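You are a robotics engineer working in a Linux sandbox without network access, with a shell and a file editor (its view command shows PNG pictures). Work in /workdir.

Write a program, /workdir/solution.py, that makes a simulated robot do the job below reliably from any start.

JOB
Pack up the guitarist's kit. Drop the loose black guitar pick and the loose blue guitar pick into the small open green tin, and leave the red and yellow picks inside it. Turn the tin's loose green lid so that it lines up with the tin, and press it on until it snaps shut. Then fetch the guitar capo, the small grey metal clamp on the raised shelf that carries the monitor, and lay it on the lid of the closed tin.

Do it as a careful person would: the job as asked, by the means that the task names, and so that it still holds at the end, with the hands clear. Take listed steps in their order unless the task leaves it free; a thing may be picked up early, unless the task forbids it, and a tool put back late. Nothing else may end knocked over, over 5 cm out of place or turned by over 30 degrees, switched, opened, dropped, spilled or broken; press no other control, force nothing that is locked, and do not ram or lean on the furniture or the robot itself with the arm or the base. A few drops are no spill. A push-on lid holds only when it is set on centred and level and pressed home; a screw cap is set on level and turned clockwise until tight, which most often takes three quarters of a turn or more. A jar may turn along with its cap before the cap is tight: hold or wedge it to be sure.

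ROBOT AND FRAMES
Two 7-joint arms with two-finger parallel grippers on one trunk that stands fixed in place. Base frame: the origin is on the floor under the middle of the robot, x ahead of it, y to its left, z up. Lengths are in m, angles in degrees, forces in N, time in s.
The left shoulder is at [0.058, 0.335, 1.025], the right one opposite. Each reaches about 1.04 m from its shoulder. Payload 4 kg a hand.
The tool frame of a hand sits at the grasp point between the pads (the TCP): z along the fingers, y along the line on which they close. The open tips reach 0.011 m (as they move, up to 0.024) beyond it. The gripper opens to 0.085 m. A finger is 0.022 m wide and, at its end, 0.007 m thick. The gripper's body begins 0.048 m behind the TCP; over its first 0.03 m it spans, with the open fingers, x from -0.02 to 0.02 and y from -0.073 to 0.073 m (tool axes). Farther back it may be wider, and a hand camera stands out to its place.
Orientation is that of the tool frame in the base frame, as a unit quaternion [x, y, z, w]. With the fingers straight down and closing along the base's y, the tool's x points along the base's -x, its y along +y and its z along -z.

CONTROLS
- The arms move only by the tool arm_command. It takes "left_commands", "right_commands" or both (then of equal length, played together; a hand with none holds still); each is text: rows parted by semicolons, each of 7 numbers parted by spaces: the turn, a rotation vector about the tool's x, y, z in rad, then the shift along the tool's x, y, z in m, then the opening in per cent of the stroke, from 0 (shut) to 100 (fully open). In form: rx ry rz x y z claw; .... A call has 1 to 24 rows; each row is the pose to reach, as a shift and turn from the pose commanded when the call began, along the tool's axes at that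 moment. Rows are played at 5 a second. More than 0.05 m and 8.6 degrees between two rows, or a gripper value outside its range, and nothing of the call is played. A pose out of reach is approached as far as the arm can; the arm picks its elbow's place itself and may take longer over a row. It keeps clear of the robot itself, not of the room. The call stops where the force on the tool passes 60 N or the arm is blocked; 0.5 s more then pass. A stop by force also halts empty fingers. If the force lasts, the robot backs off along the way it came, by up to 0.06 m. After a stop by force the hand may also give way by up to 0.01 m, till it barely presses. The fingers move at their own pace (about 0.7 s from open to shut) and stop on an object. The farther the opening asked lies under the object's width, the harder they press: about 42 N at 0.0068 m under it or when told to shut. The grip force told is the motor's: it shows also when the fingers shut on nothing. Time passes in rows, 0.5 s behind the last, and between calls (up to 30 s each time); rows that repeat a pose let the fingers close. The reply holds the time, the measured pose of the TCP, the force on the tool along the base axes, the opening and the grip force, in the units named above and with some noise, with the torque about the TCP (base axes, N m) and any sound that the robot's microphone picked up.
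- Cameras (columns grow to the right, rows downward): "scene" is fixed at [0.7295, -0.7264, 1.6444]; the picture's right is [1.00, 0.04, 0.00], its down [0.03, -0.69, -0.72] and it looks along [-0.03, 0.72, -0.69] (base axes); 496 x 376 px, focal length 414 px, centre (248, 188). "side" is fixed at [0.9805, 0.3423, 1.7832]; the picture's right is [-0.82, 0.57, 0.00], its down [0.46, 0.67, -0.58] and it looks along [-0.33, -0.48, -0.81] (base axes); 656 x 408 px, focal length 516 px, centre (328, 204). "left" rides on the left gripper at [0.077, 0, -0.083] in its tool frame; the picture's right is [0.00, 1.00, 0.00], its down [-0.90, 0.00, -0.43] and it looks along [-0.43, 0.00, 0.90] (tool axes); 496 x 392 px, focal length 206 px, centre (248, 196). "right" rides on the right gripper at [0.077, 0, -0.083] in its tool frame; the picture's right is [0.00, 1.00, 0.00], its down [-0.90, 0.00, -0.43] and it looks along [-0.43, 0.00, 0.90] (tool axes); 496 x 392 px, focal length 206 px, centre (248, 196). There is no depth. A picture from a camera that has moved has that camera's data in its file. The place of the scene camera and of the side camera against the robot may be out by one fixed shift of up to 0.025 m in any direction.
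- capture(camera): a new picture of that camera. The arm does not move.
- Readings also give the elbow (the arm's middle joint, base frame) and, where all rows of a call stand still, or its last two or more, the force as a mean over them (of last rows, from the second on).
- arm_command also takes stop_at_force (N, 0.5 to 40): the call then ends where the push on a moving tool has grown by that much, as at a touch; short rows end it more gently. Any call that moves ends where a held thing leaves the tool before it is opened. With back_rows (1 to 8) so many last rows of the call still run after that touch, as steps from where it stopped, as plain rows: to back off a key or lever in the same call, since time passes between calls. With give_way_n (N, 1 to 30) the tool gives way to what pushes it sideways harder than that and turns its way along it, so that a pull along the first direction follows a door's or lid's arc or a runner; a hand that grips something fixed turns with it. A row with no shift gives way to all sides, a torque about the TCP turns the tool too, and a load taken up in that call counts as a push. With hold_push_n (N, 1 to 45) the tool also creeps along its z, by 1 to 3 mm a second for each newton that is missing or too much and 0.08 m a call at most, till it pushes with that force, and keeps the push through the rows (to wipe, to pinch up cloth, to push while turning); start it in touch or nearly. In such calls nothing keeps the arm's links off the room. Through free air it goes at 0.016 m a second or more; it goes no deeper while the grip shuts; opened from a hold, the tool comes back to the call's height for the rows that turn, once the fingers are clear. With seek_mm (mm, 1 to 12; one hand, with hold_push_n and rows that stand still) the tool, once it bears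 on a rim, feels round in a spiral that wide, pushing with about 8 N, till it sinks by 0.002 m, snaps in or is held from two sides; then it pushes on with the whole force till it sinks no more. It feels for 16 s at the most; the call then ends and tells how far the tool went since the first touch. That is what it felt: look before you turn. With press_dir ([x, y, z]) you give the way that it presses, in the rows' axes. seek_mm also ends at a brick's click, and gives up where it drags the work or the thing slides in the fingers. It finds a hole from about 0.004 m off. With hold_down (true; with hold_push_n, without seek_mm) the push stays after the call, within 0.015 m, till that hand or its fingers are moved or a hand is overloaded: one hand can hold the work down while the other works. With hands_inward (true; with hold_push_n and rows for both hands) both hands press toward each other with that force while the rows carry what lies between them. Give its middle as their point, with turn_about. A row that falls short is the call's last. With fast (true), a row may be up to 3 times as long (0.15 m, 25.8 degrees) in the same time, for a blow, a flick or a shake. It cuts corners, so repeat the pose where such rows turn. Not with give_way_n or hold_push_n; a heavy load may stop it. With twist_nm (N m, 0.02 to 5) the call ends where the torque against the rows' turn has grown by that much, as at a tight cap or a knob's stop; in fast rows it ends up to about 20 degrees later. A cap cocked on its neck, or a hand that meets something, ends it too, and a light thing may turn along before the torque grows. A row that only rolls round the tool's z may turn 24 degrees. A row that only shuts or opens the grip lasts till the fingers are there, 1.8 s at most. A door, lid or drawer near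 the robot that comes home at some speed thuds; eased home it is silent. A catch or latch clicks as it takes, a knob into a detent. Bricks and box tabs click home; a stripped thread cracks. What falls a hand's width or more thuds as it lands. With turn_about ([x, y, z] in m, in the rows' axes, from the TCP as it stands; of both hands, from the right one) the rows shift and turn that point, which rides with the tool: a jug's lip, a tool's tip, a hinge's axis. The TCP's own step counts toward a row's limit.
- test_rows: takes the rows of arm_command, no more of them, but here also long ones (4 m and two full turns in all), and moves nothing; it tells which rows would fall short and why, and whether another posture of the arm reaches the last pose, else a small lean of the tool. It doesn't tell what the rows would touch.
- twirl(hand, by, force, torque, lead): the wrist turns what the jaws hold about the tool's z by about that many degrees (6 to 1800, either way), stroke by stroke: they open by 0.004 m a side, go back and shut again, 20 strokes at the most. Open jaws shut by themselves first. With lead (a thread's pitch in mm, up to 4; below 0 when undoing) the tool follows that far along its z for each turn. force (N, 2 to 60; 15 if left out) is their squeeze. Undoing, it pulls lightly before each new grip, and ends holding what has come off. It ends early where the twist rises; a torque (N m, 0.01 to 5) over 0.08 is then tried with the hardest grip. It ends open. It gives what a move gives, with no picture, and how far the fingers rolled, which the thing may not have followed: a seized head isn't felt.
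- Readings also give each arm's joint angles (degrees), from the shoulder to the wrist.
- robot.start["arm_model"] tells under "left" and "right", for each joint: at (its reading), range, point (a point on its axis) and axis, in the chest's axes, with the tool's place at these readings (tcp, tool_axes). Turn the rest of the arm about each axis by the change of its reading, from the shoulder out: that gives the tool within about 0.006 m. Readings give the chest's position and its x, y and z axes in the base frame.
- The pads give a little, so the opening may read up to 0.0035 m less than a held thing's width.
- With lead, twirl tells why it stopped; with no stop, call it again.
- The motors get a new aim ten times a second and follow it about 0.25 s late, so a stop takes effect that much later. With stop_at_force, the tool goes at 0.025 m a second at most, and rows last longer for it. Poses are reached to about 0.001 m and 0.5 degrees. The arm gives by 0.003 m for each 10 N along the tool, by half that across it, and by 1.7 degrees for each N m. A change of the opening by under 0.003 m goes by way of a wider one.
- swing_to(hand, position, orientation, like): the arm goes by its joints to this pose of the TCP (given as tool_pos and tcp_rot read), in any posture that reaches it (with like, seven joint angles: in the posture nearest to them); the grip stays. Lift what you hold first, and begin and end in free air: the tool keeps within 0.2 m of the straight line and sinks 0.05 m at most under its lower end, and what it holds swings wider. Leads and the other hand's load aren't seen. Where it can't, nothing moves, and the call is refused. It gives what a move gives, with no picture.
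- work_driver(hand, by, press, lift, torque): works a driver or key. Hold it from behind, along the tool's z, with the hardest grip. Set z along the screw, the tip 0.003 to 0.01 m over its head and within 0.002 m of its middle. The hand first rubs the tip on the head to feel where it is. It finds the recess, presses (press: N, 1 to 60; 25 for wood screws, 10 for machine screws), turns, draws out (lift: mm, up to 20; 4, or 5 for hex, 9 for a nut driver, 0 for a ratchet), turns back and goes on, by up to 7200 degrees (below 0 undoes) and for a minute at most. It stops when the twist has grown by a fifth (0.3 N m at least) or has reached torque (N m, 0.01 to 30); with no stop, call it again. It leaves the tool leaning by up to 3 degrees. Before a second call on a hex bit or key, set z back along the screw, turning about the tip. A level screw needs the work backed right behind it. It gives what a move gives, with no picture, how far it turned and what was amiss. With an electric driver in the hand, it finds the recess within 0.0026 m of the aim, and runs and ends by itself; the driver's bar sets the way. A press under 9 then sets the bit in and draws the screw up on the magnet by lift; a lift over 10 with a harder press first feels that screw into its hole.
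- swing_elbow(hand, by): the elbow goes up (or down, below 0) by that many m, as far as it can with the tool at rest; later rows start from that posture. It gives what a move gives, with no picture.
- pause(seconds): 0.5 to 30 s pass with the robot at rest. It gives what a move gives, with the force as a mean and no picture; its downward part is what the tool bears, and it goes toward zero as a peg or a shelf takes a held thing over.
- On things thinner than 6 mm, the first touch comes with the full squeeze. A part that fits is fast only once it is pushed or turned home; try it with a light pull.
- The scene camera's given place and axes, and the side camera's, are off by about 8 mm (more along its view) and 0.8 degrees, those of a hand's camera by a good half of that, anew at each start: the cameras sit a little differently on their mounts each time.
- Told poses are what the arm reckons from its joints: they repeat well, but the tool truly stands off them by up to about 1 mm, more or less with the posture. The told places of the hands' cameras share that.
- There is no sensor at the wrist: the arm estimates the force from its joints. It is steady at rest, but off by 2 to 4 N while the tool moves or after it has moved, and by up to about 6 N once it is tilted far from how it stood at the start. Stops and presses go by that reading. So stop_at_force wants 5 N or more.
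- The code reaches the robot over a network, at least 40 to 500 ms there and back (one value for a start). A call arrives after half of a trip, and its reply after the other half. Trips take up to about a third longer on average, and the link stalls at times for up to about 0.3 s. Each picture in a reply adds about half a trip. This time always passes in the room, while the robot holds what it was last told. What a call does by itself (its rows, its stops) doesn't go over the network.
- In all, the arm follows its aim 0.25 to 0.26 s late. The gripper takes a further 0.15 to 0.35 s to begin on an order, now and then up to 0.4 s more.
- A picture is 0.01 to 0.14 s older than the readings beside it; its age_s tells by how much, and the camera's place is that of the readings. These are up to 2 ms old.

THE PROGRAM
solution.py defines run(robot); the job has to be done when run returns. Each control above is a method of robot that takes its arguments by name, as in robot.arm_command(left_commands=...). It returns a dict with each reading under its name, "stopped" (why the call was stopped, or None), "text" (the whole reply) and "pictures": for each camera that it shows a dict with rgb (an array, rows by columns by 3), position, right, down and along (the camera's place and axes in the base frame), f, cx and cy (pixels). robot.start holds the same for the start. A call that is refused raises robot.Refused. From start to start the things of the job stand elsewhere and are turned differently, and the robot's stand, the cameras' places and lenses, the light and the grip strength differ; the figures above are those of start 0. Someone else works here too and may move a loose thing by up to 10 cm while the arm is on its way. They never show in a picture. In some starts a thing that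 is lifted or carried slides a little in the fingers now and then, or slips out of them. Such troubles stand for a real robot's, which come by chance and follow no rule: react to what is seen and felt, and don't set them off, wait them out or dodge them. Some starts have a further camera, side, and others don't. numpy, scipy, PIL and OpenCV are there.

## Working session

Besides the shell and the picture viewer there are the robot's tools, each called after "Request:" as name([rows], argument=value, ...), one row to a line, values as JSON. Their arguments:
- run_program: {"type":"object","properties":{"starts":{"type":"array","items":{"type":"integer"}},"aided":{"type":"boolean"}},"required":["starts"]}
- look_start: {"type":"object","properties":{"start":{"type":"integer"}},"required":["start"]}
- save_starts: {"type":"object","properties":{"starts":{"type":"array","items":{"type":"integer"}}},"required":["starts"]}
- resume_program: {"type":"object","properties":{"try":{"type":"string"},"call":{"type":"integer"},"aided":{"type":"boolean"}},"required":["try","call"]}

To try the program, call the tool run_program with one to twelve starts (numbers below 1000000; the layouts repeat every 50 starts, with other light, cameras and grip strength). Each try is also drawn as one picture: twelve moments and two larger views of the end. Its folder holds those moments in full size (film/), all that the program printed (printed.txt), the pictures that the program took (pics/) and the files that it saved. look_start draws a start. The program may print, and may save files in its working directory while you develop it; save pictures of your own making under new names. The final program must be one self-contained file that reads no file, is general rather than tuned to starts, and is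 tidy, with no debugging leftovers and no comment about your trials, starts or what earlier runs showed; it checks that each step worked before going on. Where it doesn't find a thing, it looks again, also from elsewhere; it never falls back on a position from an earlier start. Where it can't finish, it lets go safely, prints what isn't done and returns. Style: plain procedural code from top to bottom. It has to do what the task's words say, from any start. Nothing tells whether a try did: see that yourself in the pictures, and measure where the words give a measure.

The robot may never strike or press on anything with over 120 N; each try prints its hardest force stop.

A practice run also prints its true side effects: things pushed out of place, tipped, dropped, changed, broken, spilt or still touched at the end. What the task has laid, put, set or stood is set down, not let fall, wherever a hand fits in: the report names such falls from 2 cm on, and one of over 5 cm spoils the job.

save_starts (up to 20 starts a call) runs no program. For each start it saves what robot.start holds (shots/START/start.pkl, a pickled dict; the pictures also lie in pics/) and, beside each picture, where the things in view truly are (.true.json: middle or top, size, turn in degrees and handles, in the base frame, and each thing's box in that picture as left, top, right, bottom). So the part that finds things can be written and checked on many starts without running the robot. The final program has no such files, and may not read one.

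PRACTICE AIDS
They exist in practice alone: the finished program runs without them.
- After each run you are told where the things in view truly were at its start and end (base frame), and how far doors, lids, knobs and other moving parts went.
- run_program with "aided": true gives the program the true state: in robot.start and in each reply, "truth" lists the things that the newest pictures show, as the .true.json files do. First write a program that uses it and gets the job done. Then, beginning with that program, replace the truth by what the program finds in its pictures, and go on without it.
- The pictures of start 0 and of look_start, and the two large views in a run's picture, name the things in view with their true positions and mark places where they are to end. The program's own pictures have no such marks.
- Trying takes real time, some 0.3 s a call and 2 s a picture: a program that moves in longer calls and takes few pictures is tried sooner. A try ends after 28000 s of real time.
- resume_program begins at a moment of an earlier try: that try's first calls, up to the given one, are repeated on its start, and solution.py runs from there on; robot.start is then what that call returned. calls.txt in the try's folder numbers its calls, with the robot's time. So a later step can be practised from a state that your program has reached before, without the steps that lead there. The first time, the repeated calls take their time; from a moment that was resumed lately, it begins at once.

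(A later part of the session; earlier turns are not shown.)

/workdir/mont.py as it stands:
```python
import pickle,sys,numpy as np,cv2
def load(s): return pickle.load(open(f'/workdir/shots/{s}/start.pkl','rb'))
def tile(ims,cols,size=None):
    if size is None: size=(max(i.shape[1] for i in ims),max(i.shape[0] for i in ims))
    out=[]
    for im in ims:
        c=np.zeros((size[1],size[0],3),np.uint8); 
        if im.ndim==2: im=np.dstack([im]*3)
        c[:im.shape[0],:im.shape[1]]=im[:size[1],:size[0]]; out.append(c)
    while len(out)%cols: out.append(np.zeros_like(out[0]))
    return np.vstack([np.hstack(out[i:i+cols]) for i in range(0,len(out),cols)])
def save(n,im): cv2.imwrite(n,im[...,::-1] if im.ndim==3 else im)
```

View /workdir/v/a.png

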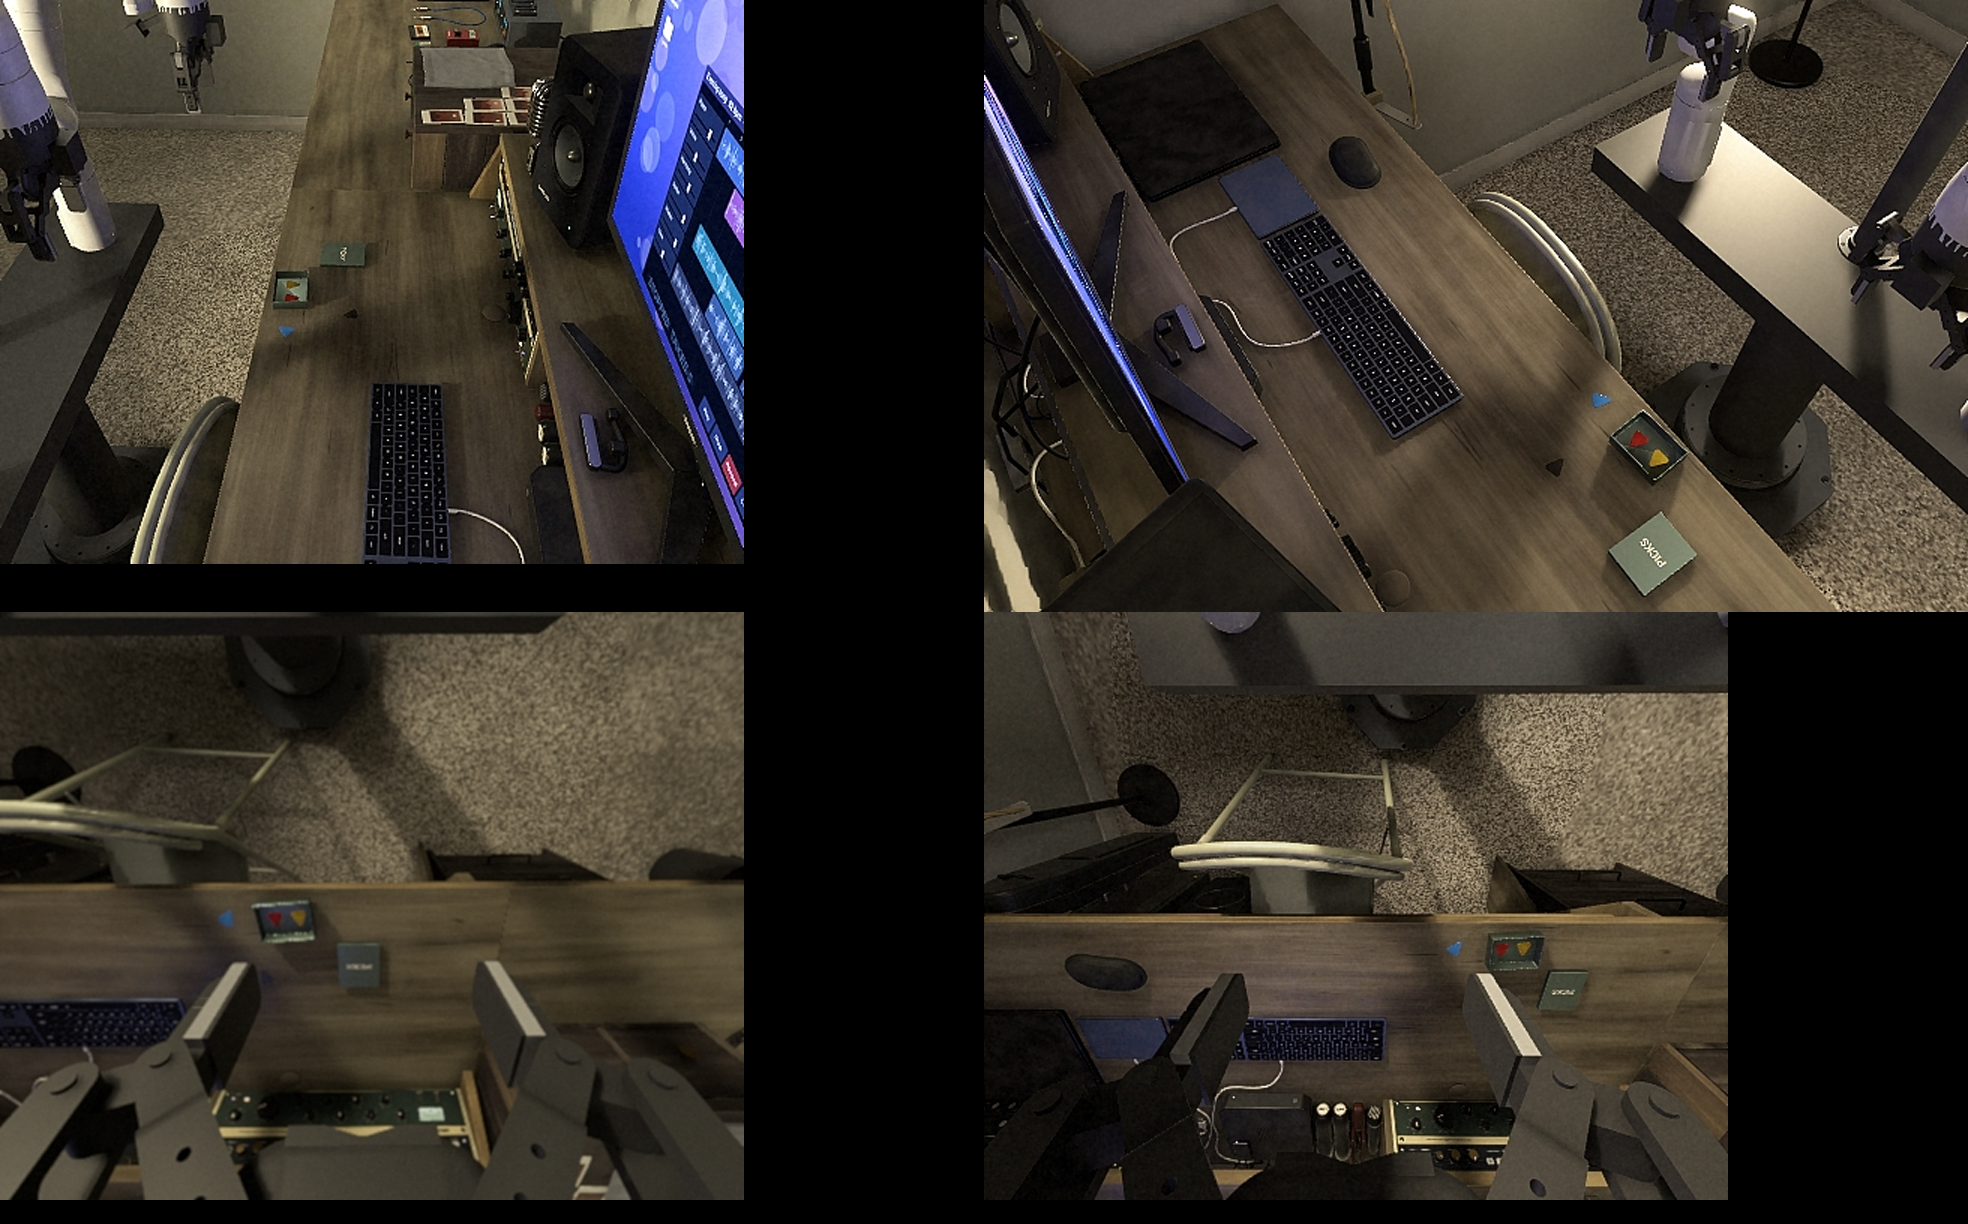

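View /workdir/v/b.png

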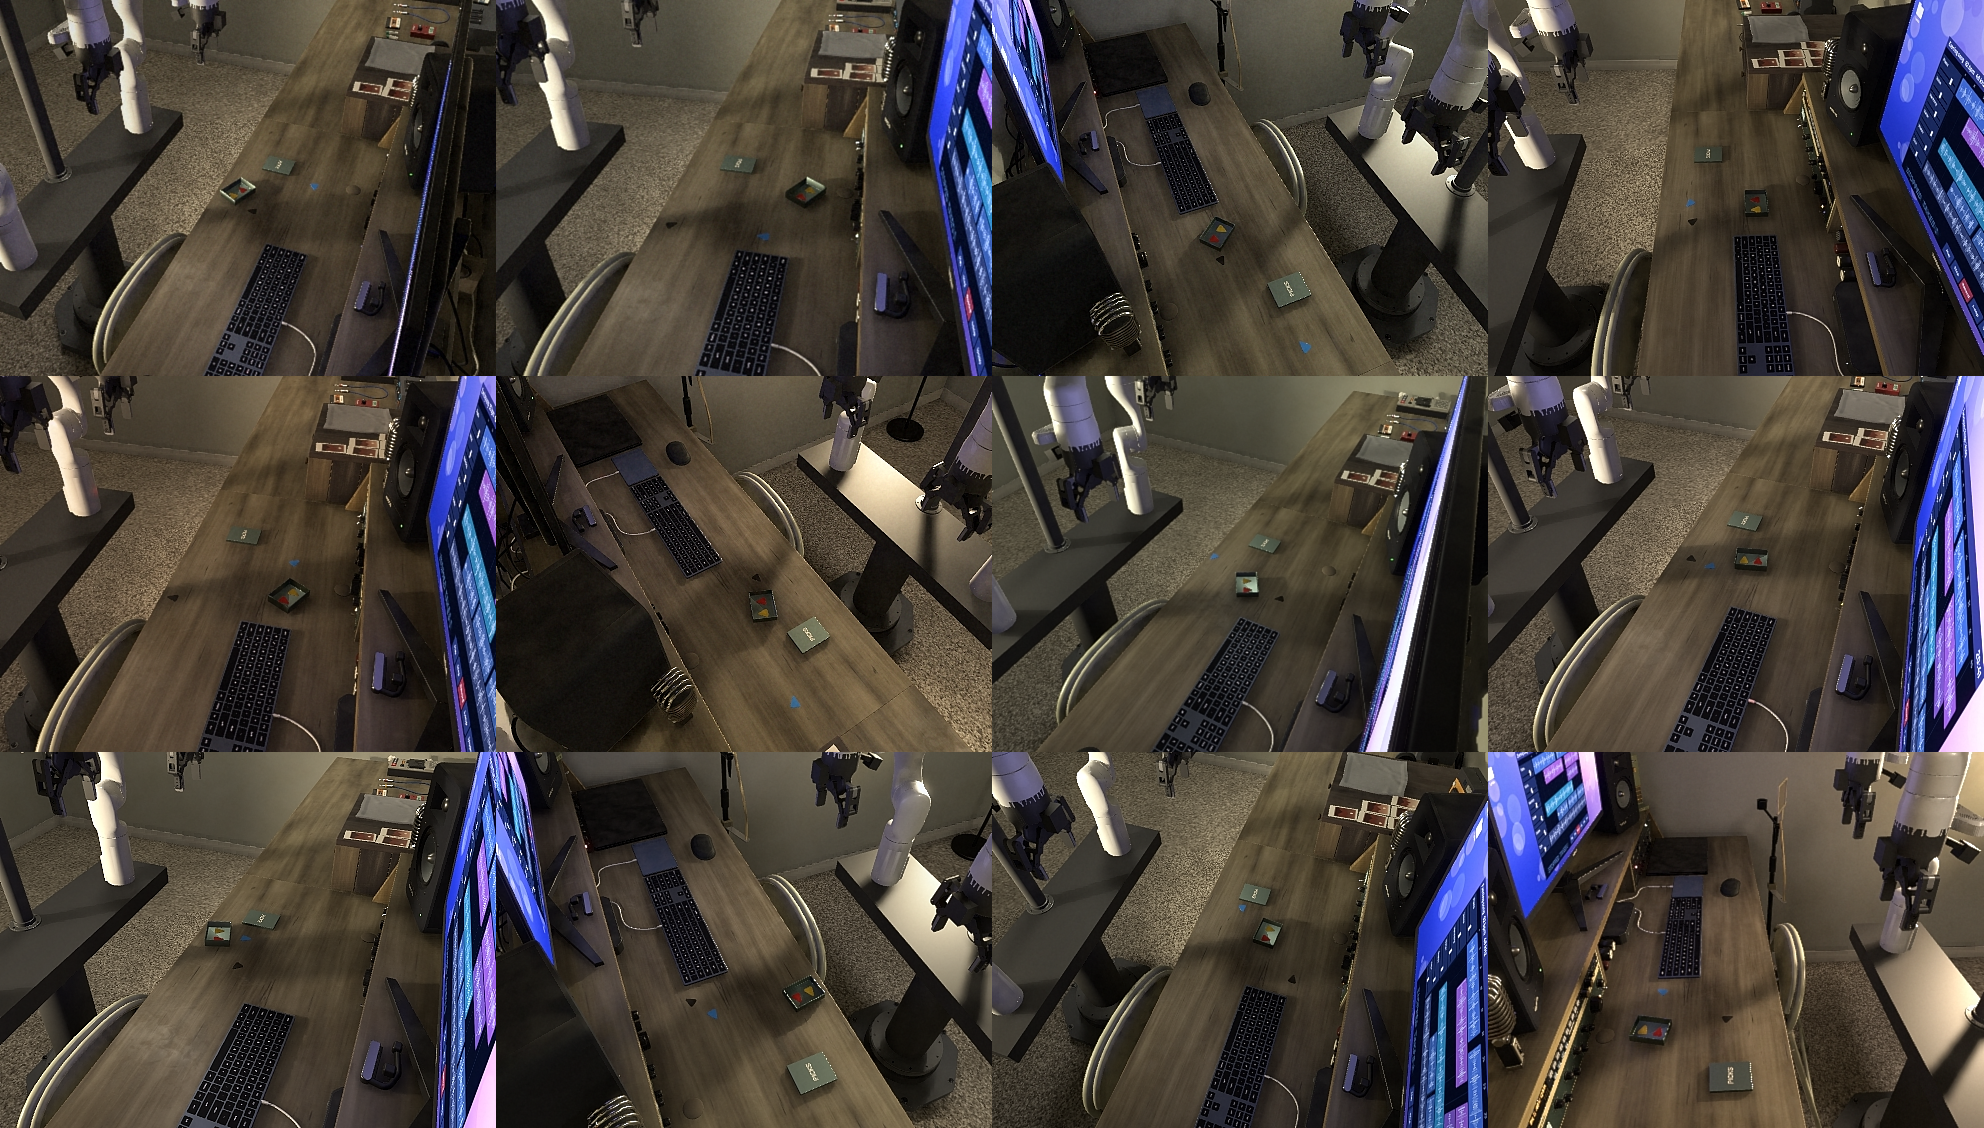

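```bash
cd /workdir; cat > tab2.py <<'E'
import json,pickle,glob,numpy as np
S={'L':np.array([0.058,0.335]),'R':np.array([0.058,-0.335])}
for s in range(40):
    t=json.load(open(f'shots/{s}/pics/000_scene.true.json'))['things']
    o=f"{s:2d} "
    for x in t:
        if x['name']=='guitar pick' and x['centre'][2]>0.823: continue
        if x['name'] in('guitar pick','pick tin'):
            c=np.array(x['centre'][:2])
            o+=f"  {x['name'][-4:]} "
            for h in 'LR':
                d=c-S[h]; o+=f"{h}{np.linalg.norm(d):.2f} "
                if x['name']=='pick tin':
                    a=(x['yaw']+90-np.degrees(np.arctan2(d[1],d[0]))+90)%180-90
                    o+=f"({a:4.0f}) "
    print(o)
E
python3 tab2.py
cat > solution.py <<'E'
import numpy as np, pickle, time
from scipy.spatial.transform import Rotation as Rot
np.set_printoptions(precision=4,suppress=True,linewidth=200)
def frame(az,tilt,cam_up):
    az,tilt=np.radians([az,tilt])
    z=np.array([np.cos(az)*np.sin(tilt),np.sin(az)*np.sin(tilt),-np.cos(tilt)])
    y=np.array([-np.sin(az),np.cos(az),0])*(-1 if cam_up else 1)
    return np.column_stack([np.cross(y,z),y,z])
def run(robot):
    st={'r':robot.start}
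    def pose(h): return np.array(st['r'][h+'_tool_pos']),Rot.from_quat(st['r'][h+'_tcp_rot']).as_matrix()
    def rows(h,p,R,claw):
        p0,R0=pose(h); d=R0.T@(np.array(p)-p0); w=Rot.from_matrix(R0.T@R).as_rotvec()
        n=int(max(1,np.ceil(np.linalg.norm(d)/0.045),np.ceil(np.degrees(np.linalg.norm(w))/8)))
        return ';'.join(' '.join(f'{v:.5f}' for v in [*(w*k/n),*(d*k/n),claw]) for k in range(1,n+1))
    def go(h,p,R,claw=100,**k):
        r=robot.arm_command(**{h+'_commands':rows(h,p,R,claw)},**k); st['r']=r
        print('GO',p,r['stopped'],list(r['pictures']),r['time'],r[h+'_tool_pos'],r[h+'_joint angles']); return r
    def swing(h,p,R):
        r=robot.swing_to(hand=h,position=list(map(float,p)),orientation=list(map(float,Rot.from_matrix(R).as_quat()))); st['r']=r
        print('SWING',p,r['stopped'],list(r['pictures']),r['time'],r[h+'_tool_pos'],r[h+'_joint angles']); return r
    def cap(c):
        r=robot.capture(camera=c); print('CAP',c,list(r.keys())[:4],list(r['pictures'])); return r
    print(robot.start.get('truth'))
    r=go('left',[0.63,0.2,1.0],frame(0,0,False)); print(r['text']); print(r.keys())
    r=cap('left'); print(r['text'])
    r=go('left',[0.63,0.2,0.88],frame(0,0,False)); cap('left')
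    r=go('left',[0.56,0.092,0.89],frame(0,0,False)); cap('left')
    r=go('left',[0.654,0.042,0.87],frame(0,0,False),40); cap('left')
    r=go('left',[0.5,0.3,1.1],frame(0,0,False),0); cap('left')
    t=robot.test_rows(right_commands=rows('right',[0.988,-0.308,1.0],frame(0,0,False),100)); print(t)
    swing('right',[0.7,-0.3,1.12],frame(0,55,True)); cap('right')
    go('right',[0.85,-0.308,1.1],frame(0,55,True)); cap('right')
    go('right',[0.93,-0.308,1.04],frame(0,55,True)); cap('right'); cap('scene'); cap('side')
    go('right',[0.85,-0.308,1.1],frame(0,55,True))
    go('right',[0.90,-0.40,1.06],frame(35,55,True)); cap('right')
    go('right',[0.90,-0.22,1.06],frame(-35,55,True)); cap('right')
    go('right',[0.80,-0.308,1.06],frame(0,90,True)); cap('right')
    go('right',[0.88,-0.308,0.995],frame(0,90,True)); cap('right')
    go('right',[0.7,-0.3,1.12],frame(0,55,True))
E
```

```text
 0   pick L0.66 R0.71    tin L0.54 ( -59) R0.65 (  53)   pick L0.59 R0.59 
 1   pick L0.66 R0.65    tin L0.58 ( -85) R0.63 (  28)   pick L0.72 R0.85 
 2   pick L0.62 R0.55    tin L0.80 (  75) R0.88 (  28)   pick L0.79 R0.74 
 3   pick L0.77 R0.78    tin L0.79 (  70) R0.73 (  18)   pick L0.60 R0.86 
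 4   pick L0.63 R0.63    tin L0.77 ( -68) R0.80 (  62)   pick L0.59 R0.65 
 5   pick L0.62 R0.53    tin L0.81 (  85) R0.80 (  36)   pick L0.76 R0.86 
 6   pick L0.68 R0.67    tin L0.68 (  89) R0.75 (  33)   pick L0.70 R0.95 
 7   pick L0.76 R0.80    tin L0.67 ( -36) R0.72 (  86)   pick L0.50 R0.64 
 8   pick L0.62 R0.57    tin L0.72 (  41) R0.72 ( -15)   pick L0.67 R0.61 
 9   pick L0.70 R0.65    tin L0.57 ( -40) R0.62 (  72)   pick L0.63 R0.69 
10   pick L0.86 R0.80    tin L0.59 (  39) R0.61 ( -29)   pick L0.80 R0.79 
11   pick L0.85 R0.81    tin L0.70 ( -73) R0.76 (  53)   pick L0.59 R0.73 
12   pick L0.64 R0.68    tin L0.79 (   6) R0.85 ( -41)   pick L0.84 R0.79 
13   pick L0.82 R0.70    tin L0.84 (  28) R0.84 ( -19)   pick L0.82 R0.87 
14   pick L0.58 R0.55    tin L0.63 ( -36) R0.64 (  80)   pick L0.70 R0.74 
15   pick L0.62 R0.54    tin L0.69 ( -53) R0.63 (  66)   pick L0.81 R0.69 
16   pick L0.74 R0.87    tin L0.55 (  -8) R0.61 ( -78)   pick L0.67 R0.98 
17   pick L0.70 R0.71    tin L0.77 ( -49) R0.77 (  80)   pick L0.60 R0.60 
18   pick L0.55 R0.60    tin L0.72 ( -31) R0.79 ( -83)   pick L0.63 R0.90 
19   pick L0.67 R0.53    tin L0.59 ( -58) R0.64 (  57)   pick L0.70 R0.72 
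20   pick L0.78 R0.67    tin L0.73 ( -53) R0.82 (  76)   pick L0.64 R0.90 
21   pick L0.84 R0.81    tin L0.72 (  -1) R0.79 ( -53)   pick L0.83 R1.06 
22   pick L0.52 R0.66    tin L0.71 (  89) R0.69 (  31)   pick L0.58 R0.70 
23   pick L0.74 R0.67    tin L0.74 ( -44) R0.89 (  88)   pick L0.80 R0.76 
24   pick L0.85 R0.84    tin L0.73 ( -68) R0.71 (  57)   pick L0.75 R0.89 
25   pick L0.81 R0.78    tin L0.58 (  50) R0.61 ( -18)   pick L0.71 R0.73 
26   pick L0.61 R0.52    tin L0.71 (  44) R0.73 ( -12)   pick L0.87 R0.89 
27   pick L0.85 R0.80    tin L0.58 ( -32) R0.86 ( -83)   pick L0.54 R0.64 
28   pick L0.58 R0.59    tin L0.72 (  47) R0.70 (  -9)   pick L0.67 R0.57 
29   pick L0.55 R0.59    tin L0.60 (  22) R0.69 ( -40)   pick L0.81 R0.89 
30   pick L0.78 R0.75    tin L0.63 ( -45) R0.66 (  72)   pick L0.71 R0.85 
31   pick L0.75 R0.73    tin L0.59 ( -53) R0.58 (  57)   pick L0.70 R0.82 
32   pick L0.80 R0.82    tin L0.76 ( -52) R0.86 (  80)   pick L0.49 R0.86 
33   pick L0.70 R0.78    tin L0.66 (  10) R0.63 ( -52)   pick L0.84 R0.81 
34   pick L0.76 R0.82    tin L0.78 ( -55) R0.79 (  75)   pick L0.76 R0.98 
35   pick L0.70 R0.75    tin L0.62 (  62) R0.56 (  -8)   pick L0.81 R0.92 
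36   pick L0.59 R0.74    tin L0.73 (  22) R0.89 ( -25)   pick L0.59 R0.88 
37   pick L0.66 R0.64    tin L0.66 ( -83) R0.76 (  41)   pick L0.70 R0.66 
38   pick L0.69 R0.67    tin L0.84 ( -60) R0.81 (  72)   pick L0.81 R1.02 
39   pick L0.67 R0.73    tin L0.61 ( -90) R0.61 (  24)   pick L0.84 R0.93 
```

Request:
run_program(starts=[0], aided=true)

```text
start 0: the program ran to its end; ended at 35 s after 29 calls; force stops 0; side effects: none; picture: runs/003_start0/film.png
truly, at the start (base frame, m): guitar pick middle [0.654, 0.042, 0.821], turned -76.0 degrees; pick tin middle [0.542, 0.092, 0.83], turned 4.0 degrees; guitar pick middle [0.542, 0.0, 0.821], turned -122.0 degrees; guitar capo middle [0.988, -0.308, 0.987], turned -93.0 degrees; tin lid middle [0.63, 0.2, 0.824], turned -90.0 degrees; guitar pick middle [0.542, 0.111, 0.825], turned 94.0 degrees; guitar pick middle [0.545, 0.075, 0.825], turned 94.0 degrees
truly, at the end (base frame, m): guitar pick middle [0.654, 0.042, 0.821], turned -76.0 degrees; pick tin middle [0.542, 0.092, 0.83], turned 4.0 degrees; guitar pick middle [0.542, 0.0, 0.821], turned -122.0 degrees; guitar capo middle [0.988, -0.308, 0.987], turned -93.0 degrees; tin lid middle [0.63, 0.2, 0.824], turned -90.0 degrees; second alt key middle [0.71, -0.309, 0.827], slid to -0.0 (shut 0.0, open 0.002); comma key middle [0.728, -0.293, 0.827], slid to -0.0 (shut 0.0, open 0.002); dot key middle [0.728, -0.311, 0.827], slid to -0.0 (shut 0.0, open 0.002); menu key middle [0.71, -0.332, 0.827], slid to -0.0 (shut 0.0, open 0.002); letter m key middle [0.728, -0.275, 0.827], slid to -0.0 (shut 0.0, open 0.002); slash key middle [0.728, -0.33, 0.827], slid to -0.0 (shut 0.0, open 0.002); letter l key middle [0.747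, -0.302, 0.827], slid to -0.0 (shut 0.0, open 0.002); letter k key middle [0.747, -0.284, 0.827], slid to -0.0 (shut 0.0, open 0.002); semicolon key middle [0.747, -0.32, 0.827], slid to -0.0 (shut 0.0, open 0.002); letter n key middle [0.728, -0.256, 0.827], slid to -0.0 (shut 0.0, open 0.002); second fn key middle [0.71, -0.353, 0.827], slid to -0.0 (shut 0.0, open 0.002)
truly, parts that move: bass knob turns from 0 (shut) to 270 (open) degrees: 135 at the start, 135 to 135 on the way, 135 at the end; threshold knob turns from 0 (shut) to 270 (open) degrees: 150 at the start, 150 to 150 on the way, 150 at the end; input load knob turns from 0 (shut) to 270 (open) degrees: 190 at the start, 190 to 190 on the way, 190 at the end; treble knob turns from 0 (shut) to 270 (open) degrees: 175 at the start, 175 to 175 on the way, 175 at the end; input trim knob turns from 0 (shut) to 270 (open) degrees: 135 at the start, 135 to 135 on the way, 135 at the end; attack knob turns from 0 (shut) to 270 (open) degrees: 175 at the start, 175 to 175 on the way, 175 at the end; low cut knob turns from 0 (shut) to 270 (open) degrees: 68 at the start, 68 to 68 on the way, 68 at the end; ratio knob turns from 0 (shut) to 270 (open) degrees: 170 at the start, 170 to 170 on the way, 170 at the end
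foot_top_z': [0.82, 0.821]}, {'name': 'pick tin', 'centre': [0.542, 0.092, 0.83], 'size': [0.062, 0.082, 0.02], 'yaw': 4.0, 'tilt': 0, 'foot_top_z': [0.82, 0.84]}, {'name': 'guitar pick', 'centre': [0.542, 0.0, 0.821], 'size': [0.022, 0.026, 0.001], 'yaw': -122.0, 'tilt': 0, 'foot_top_z': [0.82, 0.821]}, {'name': 'guitar capo', 'centre': [0.988, -0.308, 0.987], 'size': [0.087, 0.055, 0.023], 'yaw': -93.0, 'tilt': 2, 'foot_top_z': [0.975, 1.0]}, {'name': 'tin lid', 'centre': [0.63, 0.2, 0.824], 'size': [0.066, 0.086, 0.008], 'yaw': -90.0, 'tilt': 0, 'foot_top_z': [0.82, 0.827]}, {'name': 'guitar pick', 'centre': [0.542, 0.111, 0.825], 'size': [0.022, 0.026, 0.001], 'yaw': 94.0, 'tilt': 0, 'foot_top_z': [0.824, 0.825]}, {'name': 'guitar pick', 'centre': [0.545, 0.075, 0.825], 'size': [0.022, 0.026, 0.001], 'yaw': 94.0, 'tilt': 0, 'foot_top_z': [0.824, 0.825]}, {'name': 'instant print', 'centre': [0.825, 0.472, 0.981], 'size': [0.054, 0.086, 0.0], 'yaw': -86.0, 'tilt': 0, 'foot_top_z': [0.981, 0.981]}], 'pictures': {}}
SWING [0.7, -0.3, 1.12] None [] 16.3 [0.7, -0.2998, 1.12] [32.3, 15.6, 35.7, 102.0, -36.2, 12.0, 29.8]
CAP right ['stopped', 'text', 'taken', 'truth'] ['right']
GO [0.85, -0.308, 1.1] None [] 17.9 [0.8502, -0.3084, 1.0997] [19.0, 36.2, 30.8, 73.7, -43.6, 22.8, 30.2]
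CAP right ['stopped', 'text', 'taken', 'truth'] ['right']
GO [0.93, -0.308, 1.04] None [] 19.4 [0.9302, -0.3089, 1.0408] [13.9, 49.8, 28.4, 58.7, -45.4, 23.1, 27.8]
CAP right ['stopped', 'text', 'taken', 'truth'] ['right']
CAP scene ['stopped', 'text', 'taken', 'truth'] ['scene']
CAP side ['stopped', 'text', 'taken', 'truth'] ['side']
GO [0.85, -0.308, 1.1] None [] 21.3 [0.8502, -0.3067, 1.1001] [19.7, 36.2, 31.6, 74.7, -46.6, 21.7, 32.8]
GO [0.9, -0.4, 1.06] None [] 23.1 [0.899, -0.4005, 1.0603] [-20.0, 57.3, -4.0, 35.3, -46.0, 58.6, 68.4]
CAP right ['stopped', 'text', 'taken', 'truth'] ['right']
GO [0.9, -0.22, 1.06] None [] 26.2 [0.9003, -0.22, 1.0592] [35.9, 70.0, 84.3, 29.3, -38.0, 62.9, -45.5]
CAP right ['stopped', 'text', 'taken', 'truth'] ['right']
GO [0.8, -0.308, 1.06] None [] 30.2 [0.8004, -0.3088, 1.0605] [20.0, 43.8, 25.7, 110.2, -0.7, -60.4, -17.1]
CAP right ['stopped', 'text', 'taken', 'truth'] ['right']
GO [0.88, -0.308, 0.995] None [] 32.3 [0.8804, -0.3075, 0.996] [16.9, 57.2, 23.9, 93.6, -3.9, -57.3, -17.7]
CAP right ['stopped', 'text', 'taken', 'truth'] ['right']
GO [0.7, -0.3, 1.12] None [] 35.1 [0.7001, -0.2996, 1.1187] [6.2, 14.3, 2.1, 101.4, 20.3, 9.8, -22.7]
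```

```bash
cd /workdir; ls runs/003_start0 runs/003_start0/pics; cut -c1-700 runs/003_start0/printed.txt | head -70; cat runs/003_start0/calls.txt | cut -c1-200
```

```text
runs/003_start0:
calls.txt
film
film.png
pics
printed.txt
solution.py

runs/003_start0/pics:
000_left.json
000_left.png
000_right.json
000_right.png
000_scene.json
000_scene.png
000_side.json
000_side.png
002_left.json
002_left.png
004_left.json
004_left.png
006_left.json
006_left.png
009_left.json
009_left.png
011_left.json
011_left.png
015_right.json
015_right.png
017_right.json
017_right.png
019_right.json
019_right.png
020_scene.json
020_scene.png
021_side.json
021_side.png
024_right.json
024_right.png
027_right.json
027_right.png
029_right.json
029_right.png
032_right.json
032_right.png
[{'name': 'guitar pick', 'centre': [0.654, 0.042, 0.821], 'size': [0.022, 0.026, 0.001], 'yaw': -76.0, 'tilt': 0, 'foot_top_z': [0.82, 0.821]}, {'name': 'pick tin', 'centre': [0.542, 0.092, 0.83], 'size': [0.062, 0.082, 0.02], 'yaw': 4.0, 'tilt': 0, 'foot_top_z': [0.82, 0.84]}, {'name': 'guitar pick', 'centre': [0.542, 0.0, 0.821], 'size': [0.022, 0.026, 0.001], 'yaw': -122.0, 'tilt': 0, 'foot_top_z': [0.82, 0.821]}, {'name': 'guitar capo', 'centre': [0.988, -0.308, 0.987], 'size': [0.087, 0.055, 0.023], 'yaw': -93.0, 'tilt': 2, 'foot_top_z': [0.975, 1.0]}, {'name': 'tin lid', 'centre': [0.63, 0.2, 0.824], 'size': [0.066, 0.086, 0.008], 'yaw': -90.0, 'tilt': 0, 'foot_top_z': [0.82, 0.827]}, 
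GO [0.63, 0.2, 1.0] None [] 2.0 [0.6298, 0.2002, 0.9993] [-1.9, 44.7, -35.4, 55.2, 23.9, 86.4, 153.5]
time: 2.0
left_tool_pos: [0.6298, 0.2002, 0.9993]
left_tcp_rot: [0.001, 1.0, -0.001, -0.002]
left_force: [0.4, 1.7, 0.5]
left_wrist_torque: [-0.52, 0.06, -0.13]
left_finger_gap: 0.0851
left_finger_force: 0.2
left_joint angles: [-1.9, 44.7, -35.4, 55.2, 23.9, 86.4, 153.5]
left_elbow: [0.3531, 0.3459, 1.327]
right_tool_pos: [0.3372, -0.1671, 1.1773]
right_tcp_rot: [0.0, 1.0, 0.0, 0.0]
right_force: [0.0, 0.4, 0.1]
right_wrist_torque: [-0.16, -0.06, -0.04]
right_finger_gap: 0.0851
right_finger_force: 0.1
right_joint angles: [17.9, 1.8, -12.9, 80.7, 0.4, 97.6, 149.3]
right_elbow: [0.0729, -0.3322, 1.445]
left joints allow a turn about the tool's z of: [30.0, -360.0]
chest position: [0.0001, -0.0001, 1.0248]
chest axes: [[1.0, 0.0, 0.0], [0.0, 1.0, 0.0001], [0.0, -0.0001, 1.0]]
dict_keys(['stopped', 'text', 'time', 'left_tool_pos', 'left_tcp_rot', 'left_force', 'left_wrist_torque', 'left_finger_gap', 'left_finger_force', 'left_joint angles', 'left_elbow', 'right_tool_pos', 'right_tcp_rot', 'right_force', 'right_wrist_torque', 'right_finger_gap', 'right_finger_force', 'right_joint angles', 'right_elbow', "left joints allow a turn about the tool's z of", 'chest position', 'chest axes', 'truth', 'pictures'])
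CAP left ['stopped', 'text', 'taken', 'truth'] ['left']
taken
GO [0.63, 0.2, 0.88] None [] 3.4 [0.6305, 0.2005, 0.8808] [-3.2, 49.8, -33.6, 68.4, 26.9, 69.2, 149.8]
CAP left ['stopped', 'text', 'taken', 'truth'] ['left']
GO [0.56, 0.092, 0.89] None [] 4.8 [0.5598, 0.0914, 0.8893] [7.7, 45.5, -34.1, 75.9, 26.0, 66.3, 135.8]
CAP left ['stopped', 'text', 'taken', 'truth'] ['left']
GO [0.654, 0.042, 0.87] None [] 6.7 [0.6541, 0.0426, 0.8703] [15.7, 60.6, -31.6, 45.4, 27.8, 79.4, 141.8]
CAP left ['stopped', 'text', 'taken', 'truth'] ['left']
GO [0.5, 0.3, 1.1] None [] 9.3 [0.5008, 0.3007, 1.0999] [-22.9, 22.3, -41.1, 74.2, 14.3, 88.5, 163.6]
CAP left ['stopped', 'text', 'taken', 'truth'] ['left']
{'stopped': None, 'text': 'right hand would fall short: row 9, 10, 11, 12, 13, 14, 15, 16 (row 9: joint 4, 6 at its end (1 is at the shoulder); short by 0.012 m and 0.0 degrees; no clear posture reaches the last pose from here)', 'right hand would fall short': 'row 9, 10, 11, 12, 13, 14, 15, 16 (row 9: joint 4, 6 at its end (1 is at the shoulder); short by 0.012 m and 0.0 degrees; no clear posture reaches the last pose from here)', 'truth': [{'name': 'guitar pick', 'centre': [0.654, 0.042, 0.821], 'size': [0.022, 0.026, 0.001], 'yaw': -76.0, 'tilt': 0, 'foot_top_z': [0.82, 0.821]}, {'name': 'pick tin', 'centre': [0.542, 0.092, 0.83], 'size': [0.062, 0.082, 0.02], 'yaw': 4.0, 'tilt': 0, 'foot
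SWING [0.7, -0.3, 1.12] None [] 16.3 [0.7, -0.2998, 1.12] [32.3, 15.6, 35.7, 102.0, -36.2, 12.0, 29.8]
CAP right ['stopped', 'text', 'taken', 'truth'] ['right']
GO [0.85, -0.308, 1.1] None [] 17.9 [0.8502, -0.3084, 1.0997] [19.0, 36.2, 30.8, 73.7, -43.6, 22.8, 30.2]
CAP right ['stopped', 'text', 'taken', 'truth'] ['right']
GO [0.93, -0.308, 1.04] None [] 19.4 [0.9302, -0.3089, 1.0408] [13.9, 49.8, 28.4, 58.7, -45.4, 23.1, 27.8]
CAP right ['stopped', 'text', 'taken', 'truth'] ['right']
CAP scene ['stopped', 'text', 'taken', 'truth'] ['scene']
CAP side ['stopped', 'text', 'taken', 'truth'] ['side']
GO [0.85, -0.308, 1.1] None [] 21.3 [0.8502, -0.3067, 1.1001] [19.7, 36.2, 31.6, 74.7, -46.6, 21.7, 32.8]
GO [0.9, -0.4, 1.06] None [] 23.1 [0.899, -0.4005, 1.0603] [-20.0, 57.3, -4.0, 35.3, -46.0, 58.6, 68.4]
CAP right ['stopped', 'text', 'taken', 'truth'] ['right']
GO [0.9, -0.22, 1.06] None [] 26.2 [0.9003, -0.22, 1.0592] [35.9, 70.0, 84.3, 29.3, -38.0, 62.9, -45.5]
CAP right ['stopped', 'text', 'taken', 'truth'] ['right']
GO [0.8, -0.308, 1.06] None [] 30.2 [0.8004, -0.3088, 1.0605] [20.0, 43.8, 25.7, 110.2, -0.7, -60.4, -17.1]
CAP right ['stopped', 'text', 'taken', 'truth'] ['right']
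GO [0.88, -0.308, 0.995] None [] 32.3 [0.8804, -0.3075, 0.996] [16.9, 57.2, 23.9, 93.6, -3.9, -57.3, -17.7]
CAP right ['stopped', 'text', 'taken', 'truth'] ['right']
GO [0.7, -0.3, 1.12] None [] 35.1 [0.7001, -0.2996, 1.1187] [6.2, 14.3, 2.1, 101.4, 20.3, 9.8, -22.7]
1 2.0 s arm_command
2 2.1 s capture
3 3.4 s arm_command
4 3.5 s capture
5 4.8 s arm_command
6 5.0 s capture
7 6.7 s arm_command
8 6.8 s capture
9 9.3 s arm_command
10 9.4 s capture
11 9.6 s test_rows
12 16.3 s swing_to
13 16.4 s capture
14 17.9 s arm_command
15 18.0 s capture
16 19.4 s arm_command
17 19.6 s capture
18 19.7 s capture
19 19.9 s capture
20 21.3 s arm_command
21 23.1 s arm_command
22 23.2 s capture
23 26.2 s arm_command
24 26.3 s capture
25 30.2 s arm_command
26 30.3 s capture
27 32.3 s arm_command
28 32.4 s capture
29 35.1 s arm_command
```

```bash
cd /workdir; cat > show.py <<'E'
import sys,glob,cv2,numpy as np
from mont import *
# show.py run out cols scale names...
run,out,cols,sc=sys.argv[1],sys.argv[2],int(sys.argv[3]),float(sys.argv[4])
fs=[]
for n in sys.argv[5:]: fs+=sorted(glob.glob(f'runs/{run}/pics/{n}*.png'))
ims=[]
for f in fs:
    im=cv2.resize(cv2.imread(f)[...,::-1],None,fx=sc,fy=sc,interpolation=cv2.INTER_CUBIC).copy()
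    cv2.putText(im,f.split('/')[-1][:-4],(3,14),0,0.5,(255,255,0),1); ims.append(im)
save(f'v/{out}.png',tile(ims,cols))
E
python3 show.py 003_start0 a 2 1.8 004 006 009 011; python3 show.py 003_start0 b 3 1.3 017 019 020 024 027 032
```

```text
(no output)
```

View /workdir/v/a.png

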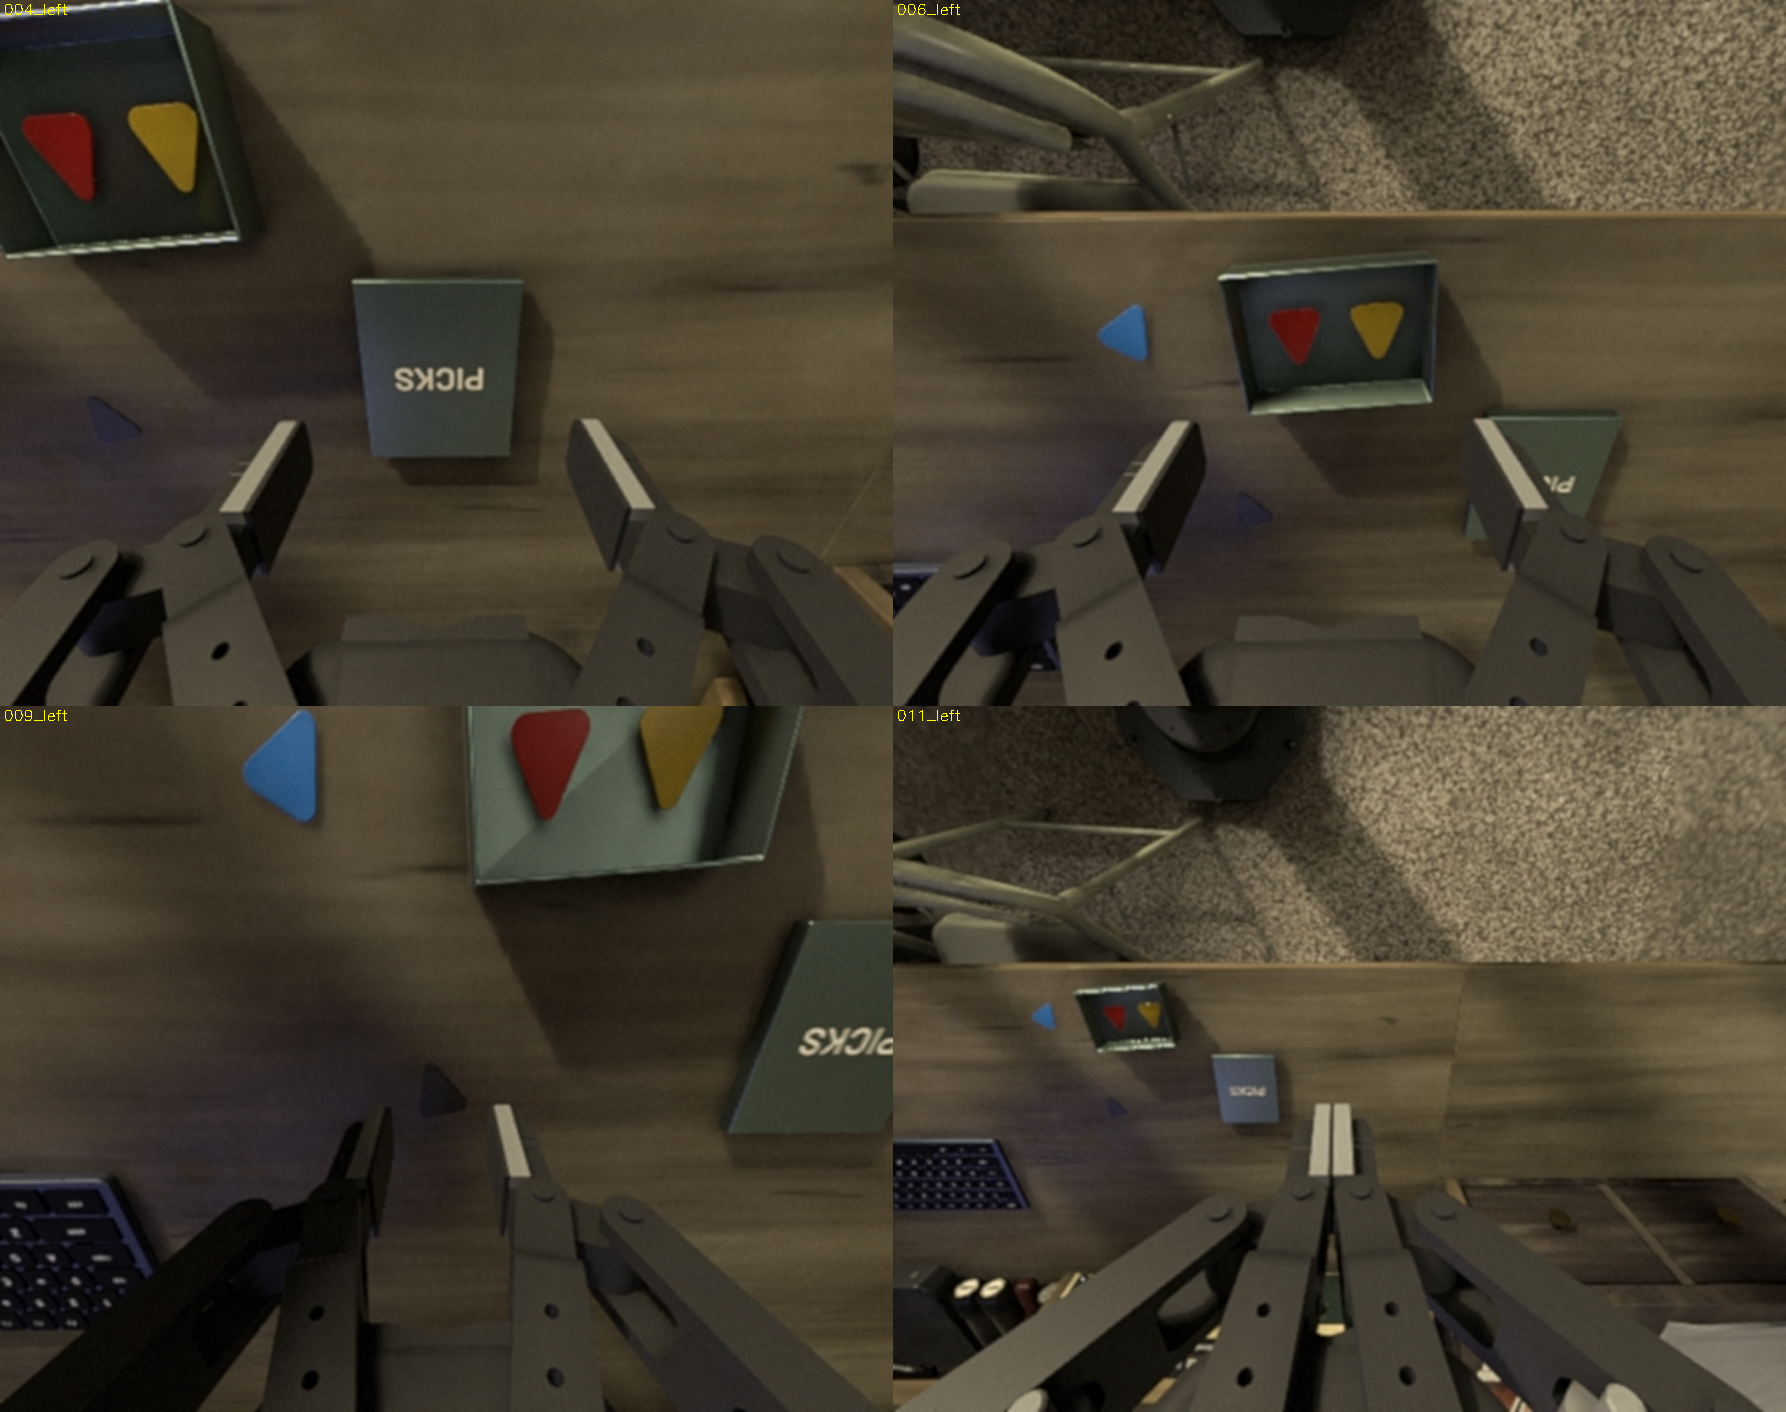

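View /workdir/v/b.png

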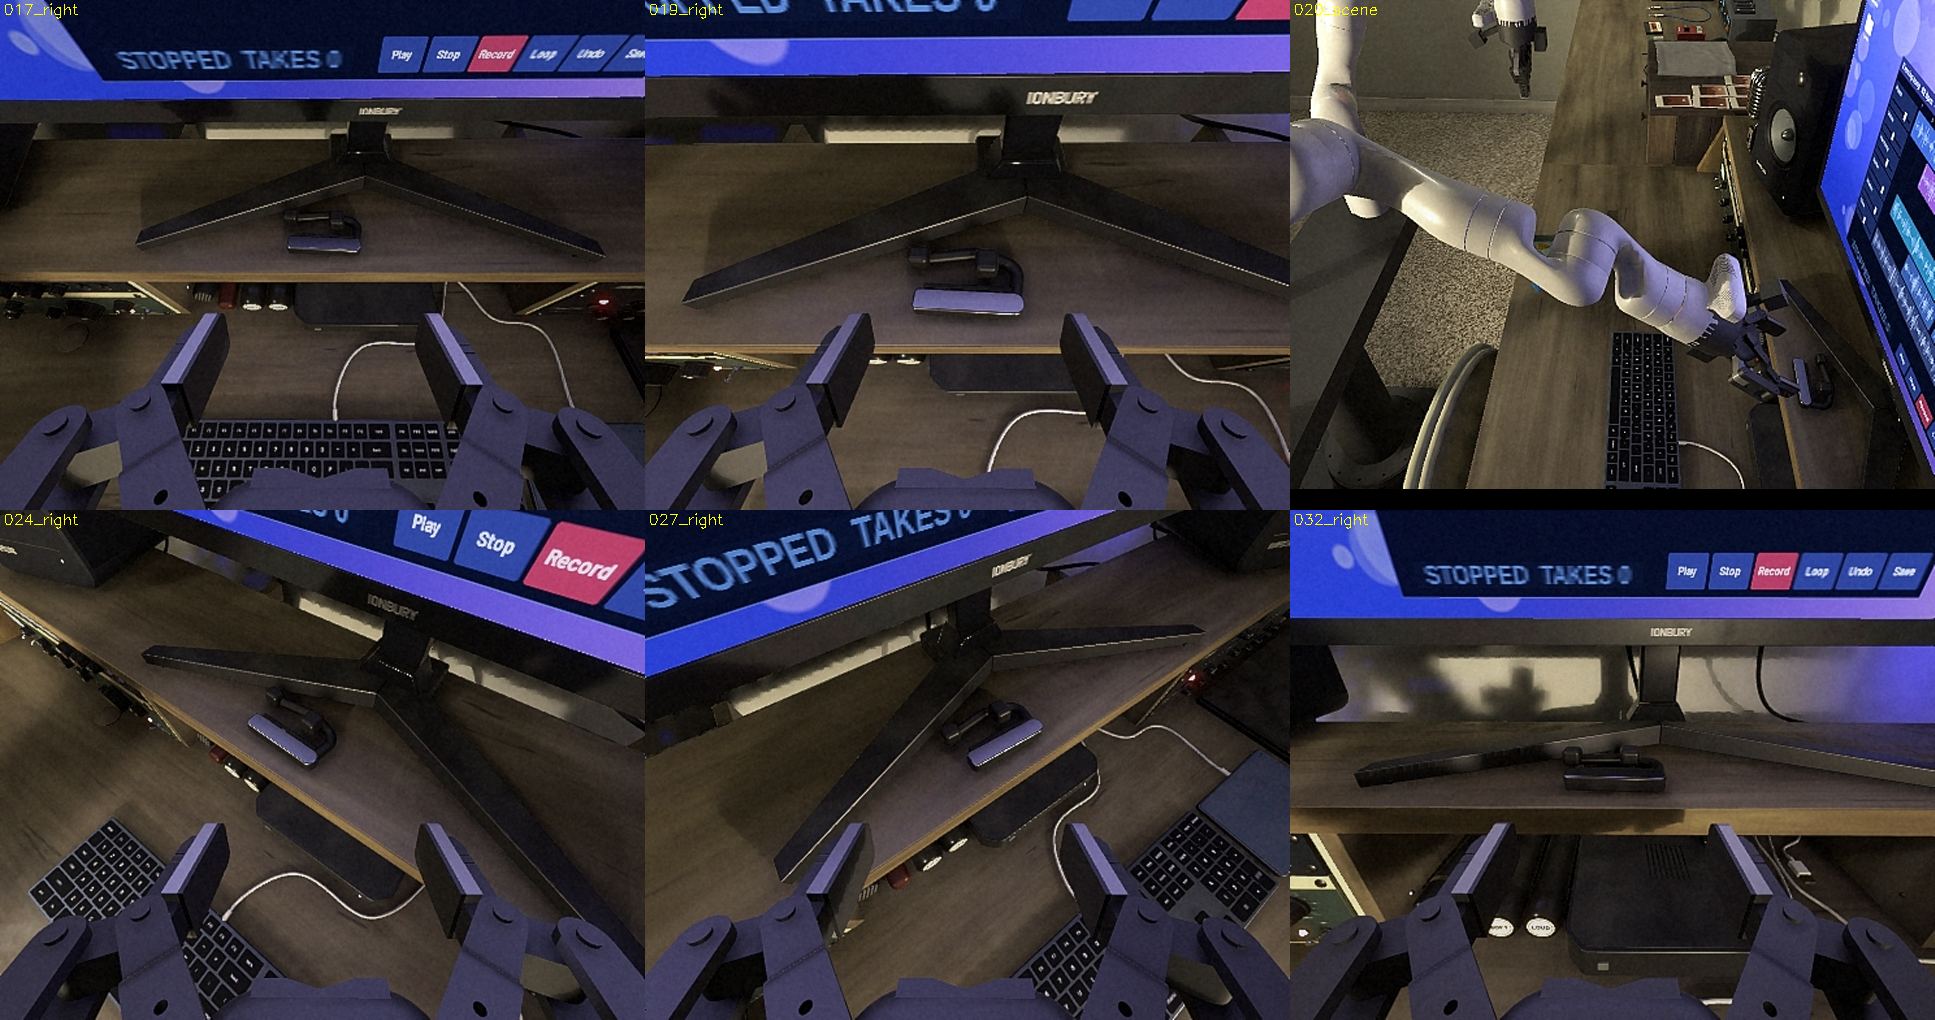

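```bash
cd /workdir; cat >> mont.py <<'E'
import json,glob
def pic(run,name):
    f=sorted(glob.glob(f'/workdir/runs/{run}/pics/{name}*.png'))[0]
    j=json.load(open(f[:-4]+'.json'))
    p={k:(np.array(v) if isinstance(v,list) else v) for k,v in j.items()}
    p['rgb']=cv2.imread(f)[...,::-1].copy(); return p
def proj(p,X):
    d=np.asarray(X)-p['position']; z=d@p['along']
    return np.stack([p['cx']+p['f']*(d@p['right'])/z,p['cy']+p['f']*(d@p['down'])/z],-1)
def top(p,c,half,res,z):
    # image: up=+x, left=+y
    n=int(2*half/res); a=(np.arange(n)-n/2+.5)*res
    X=np.stack(np.broadcast_arrays(c[0]-a[:,None],c[1]-a[None,:],z),-1)
    uv=(proj(p,X)-0.5).astype(np.float32)
    return cv2.remap(p['rgb'],uv[...,0],uv[...,1],cv2.INTER_CUBIC)
def gam(im,g=0.6): return (255*(im/255.)**g).astype(np.uint8)
def grid(im,step):
    im=im.copy(); n=im.shape[0]
    for k in range(-20,21):
        for j in range(-20,21):
            x,y=int(n/2+k*step),int(n/2+j*step)
            cv2.circle(im,(x,y),2 if k==0 or j==0 else 1,(255,0,0),-1)
    return im
E
python3 -c "
from mont import *
ims=[grid(gam(top(pic('003_start0',n),[0.988,-0.308],0.07,0.00025,z)),40) for z in (0.985,0.997) for n in ['019','024','027']]
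save('v/a.png',tile(ims,3))
ims=[gam(cv2.resize(pic('003_start0',n)['rgb'][y-60:y+60,x-80:x+80],None,fx=5,fy=5,interpolation=cv2.INTER_CUBIC)) for n,x,y in [('019',245,215),('024',228,168),('027',270,172),('032',248,200)]]
save('v/b.png',tile(ims,2))
"
```

```text
(no output)
```

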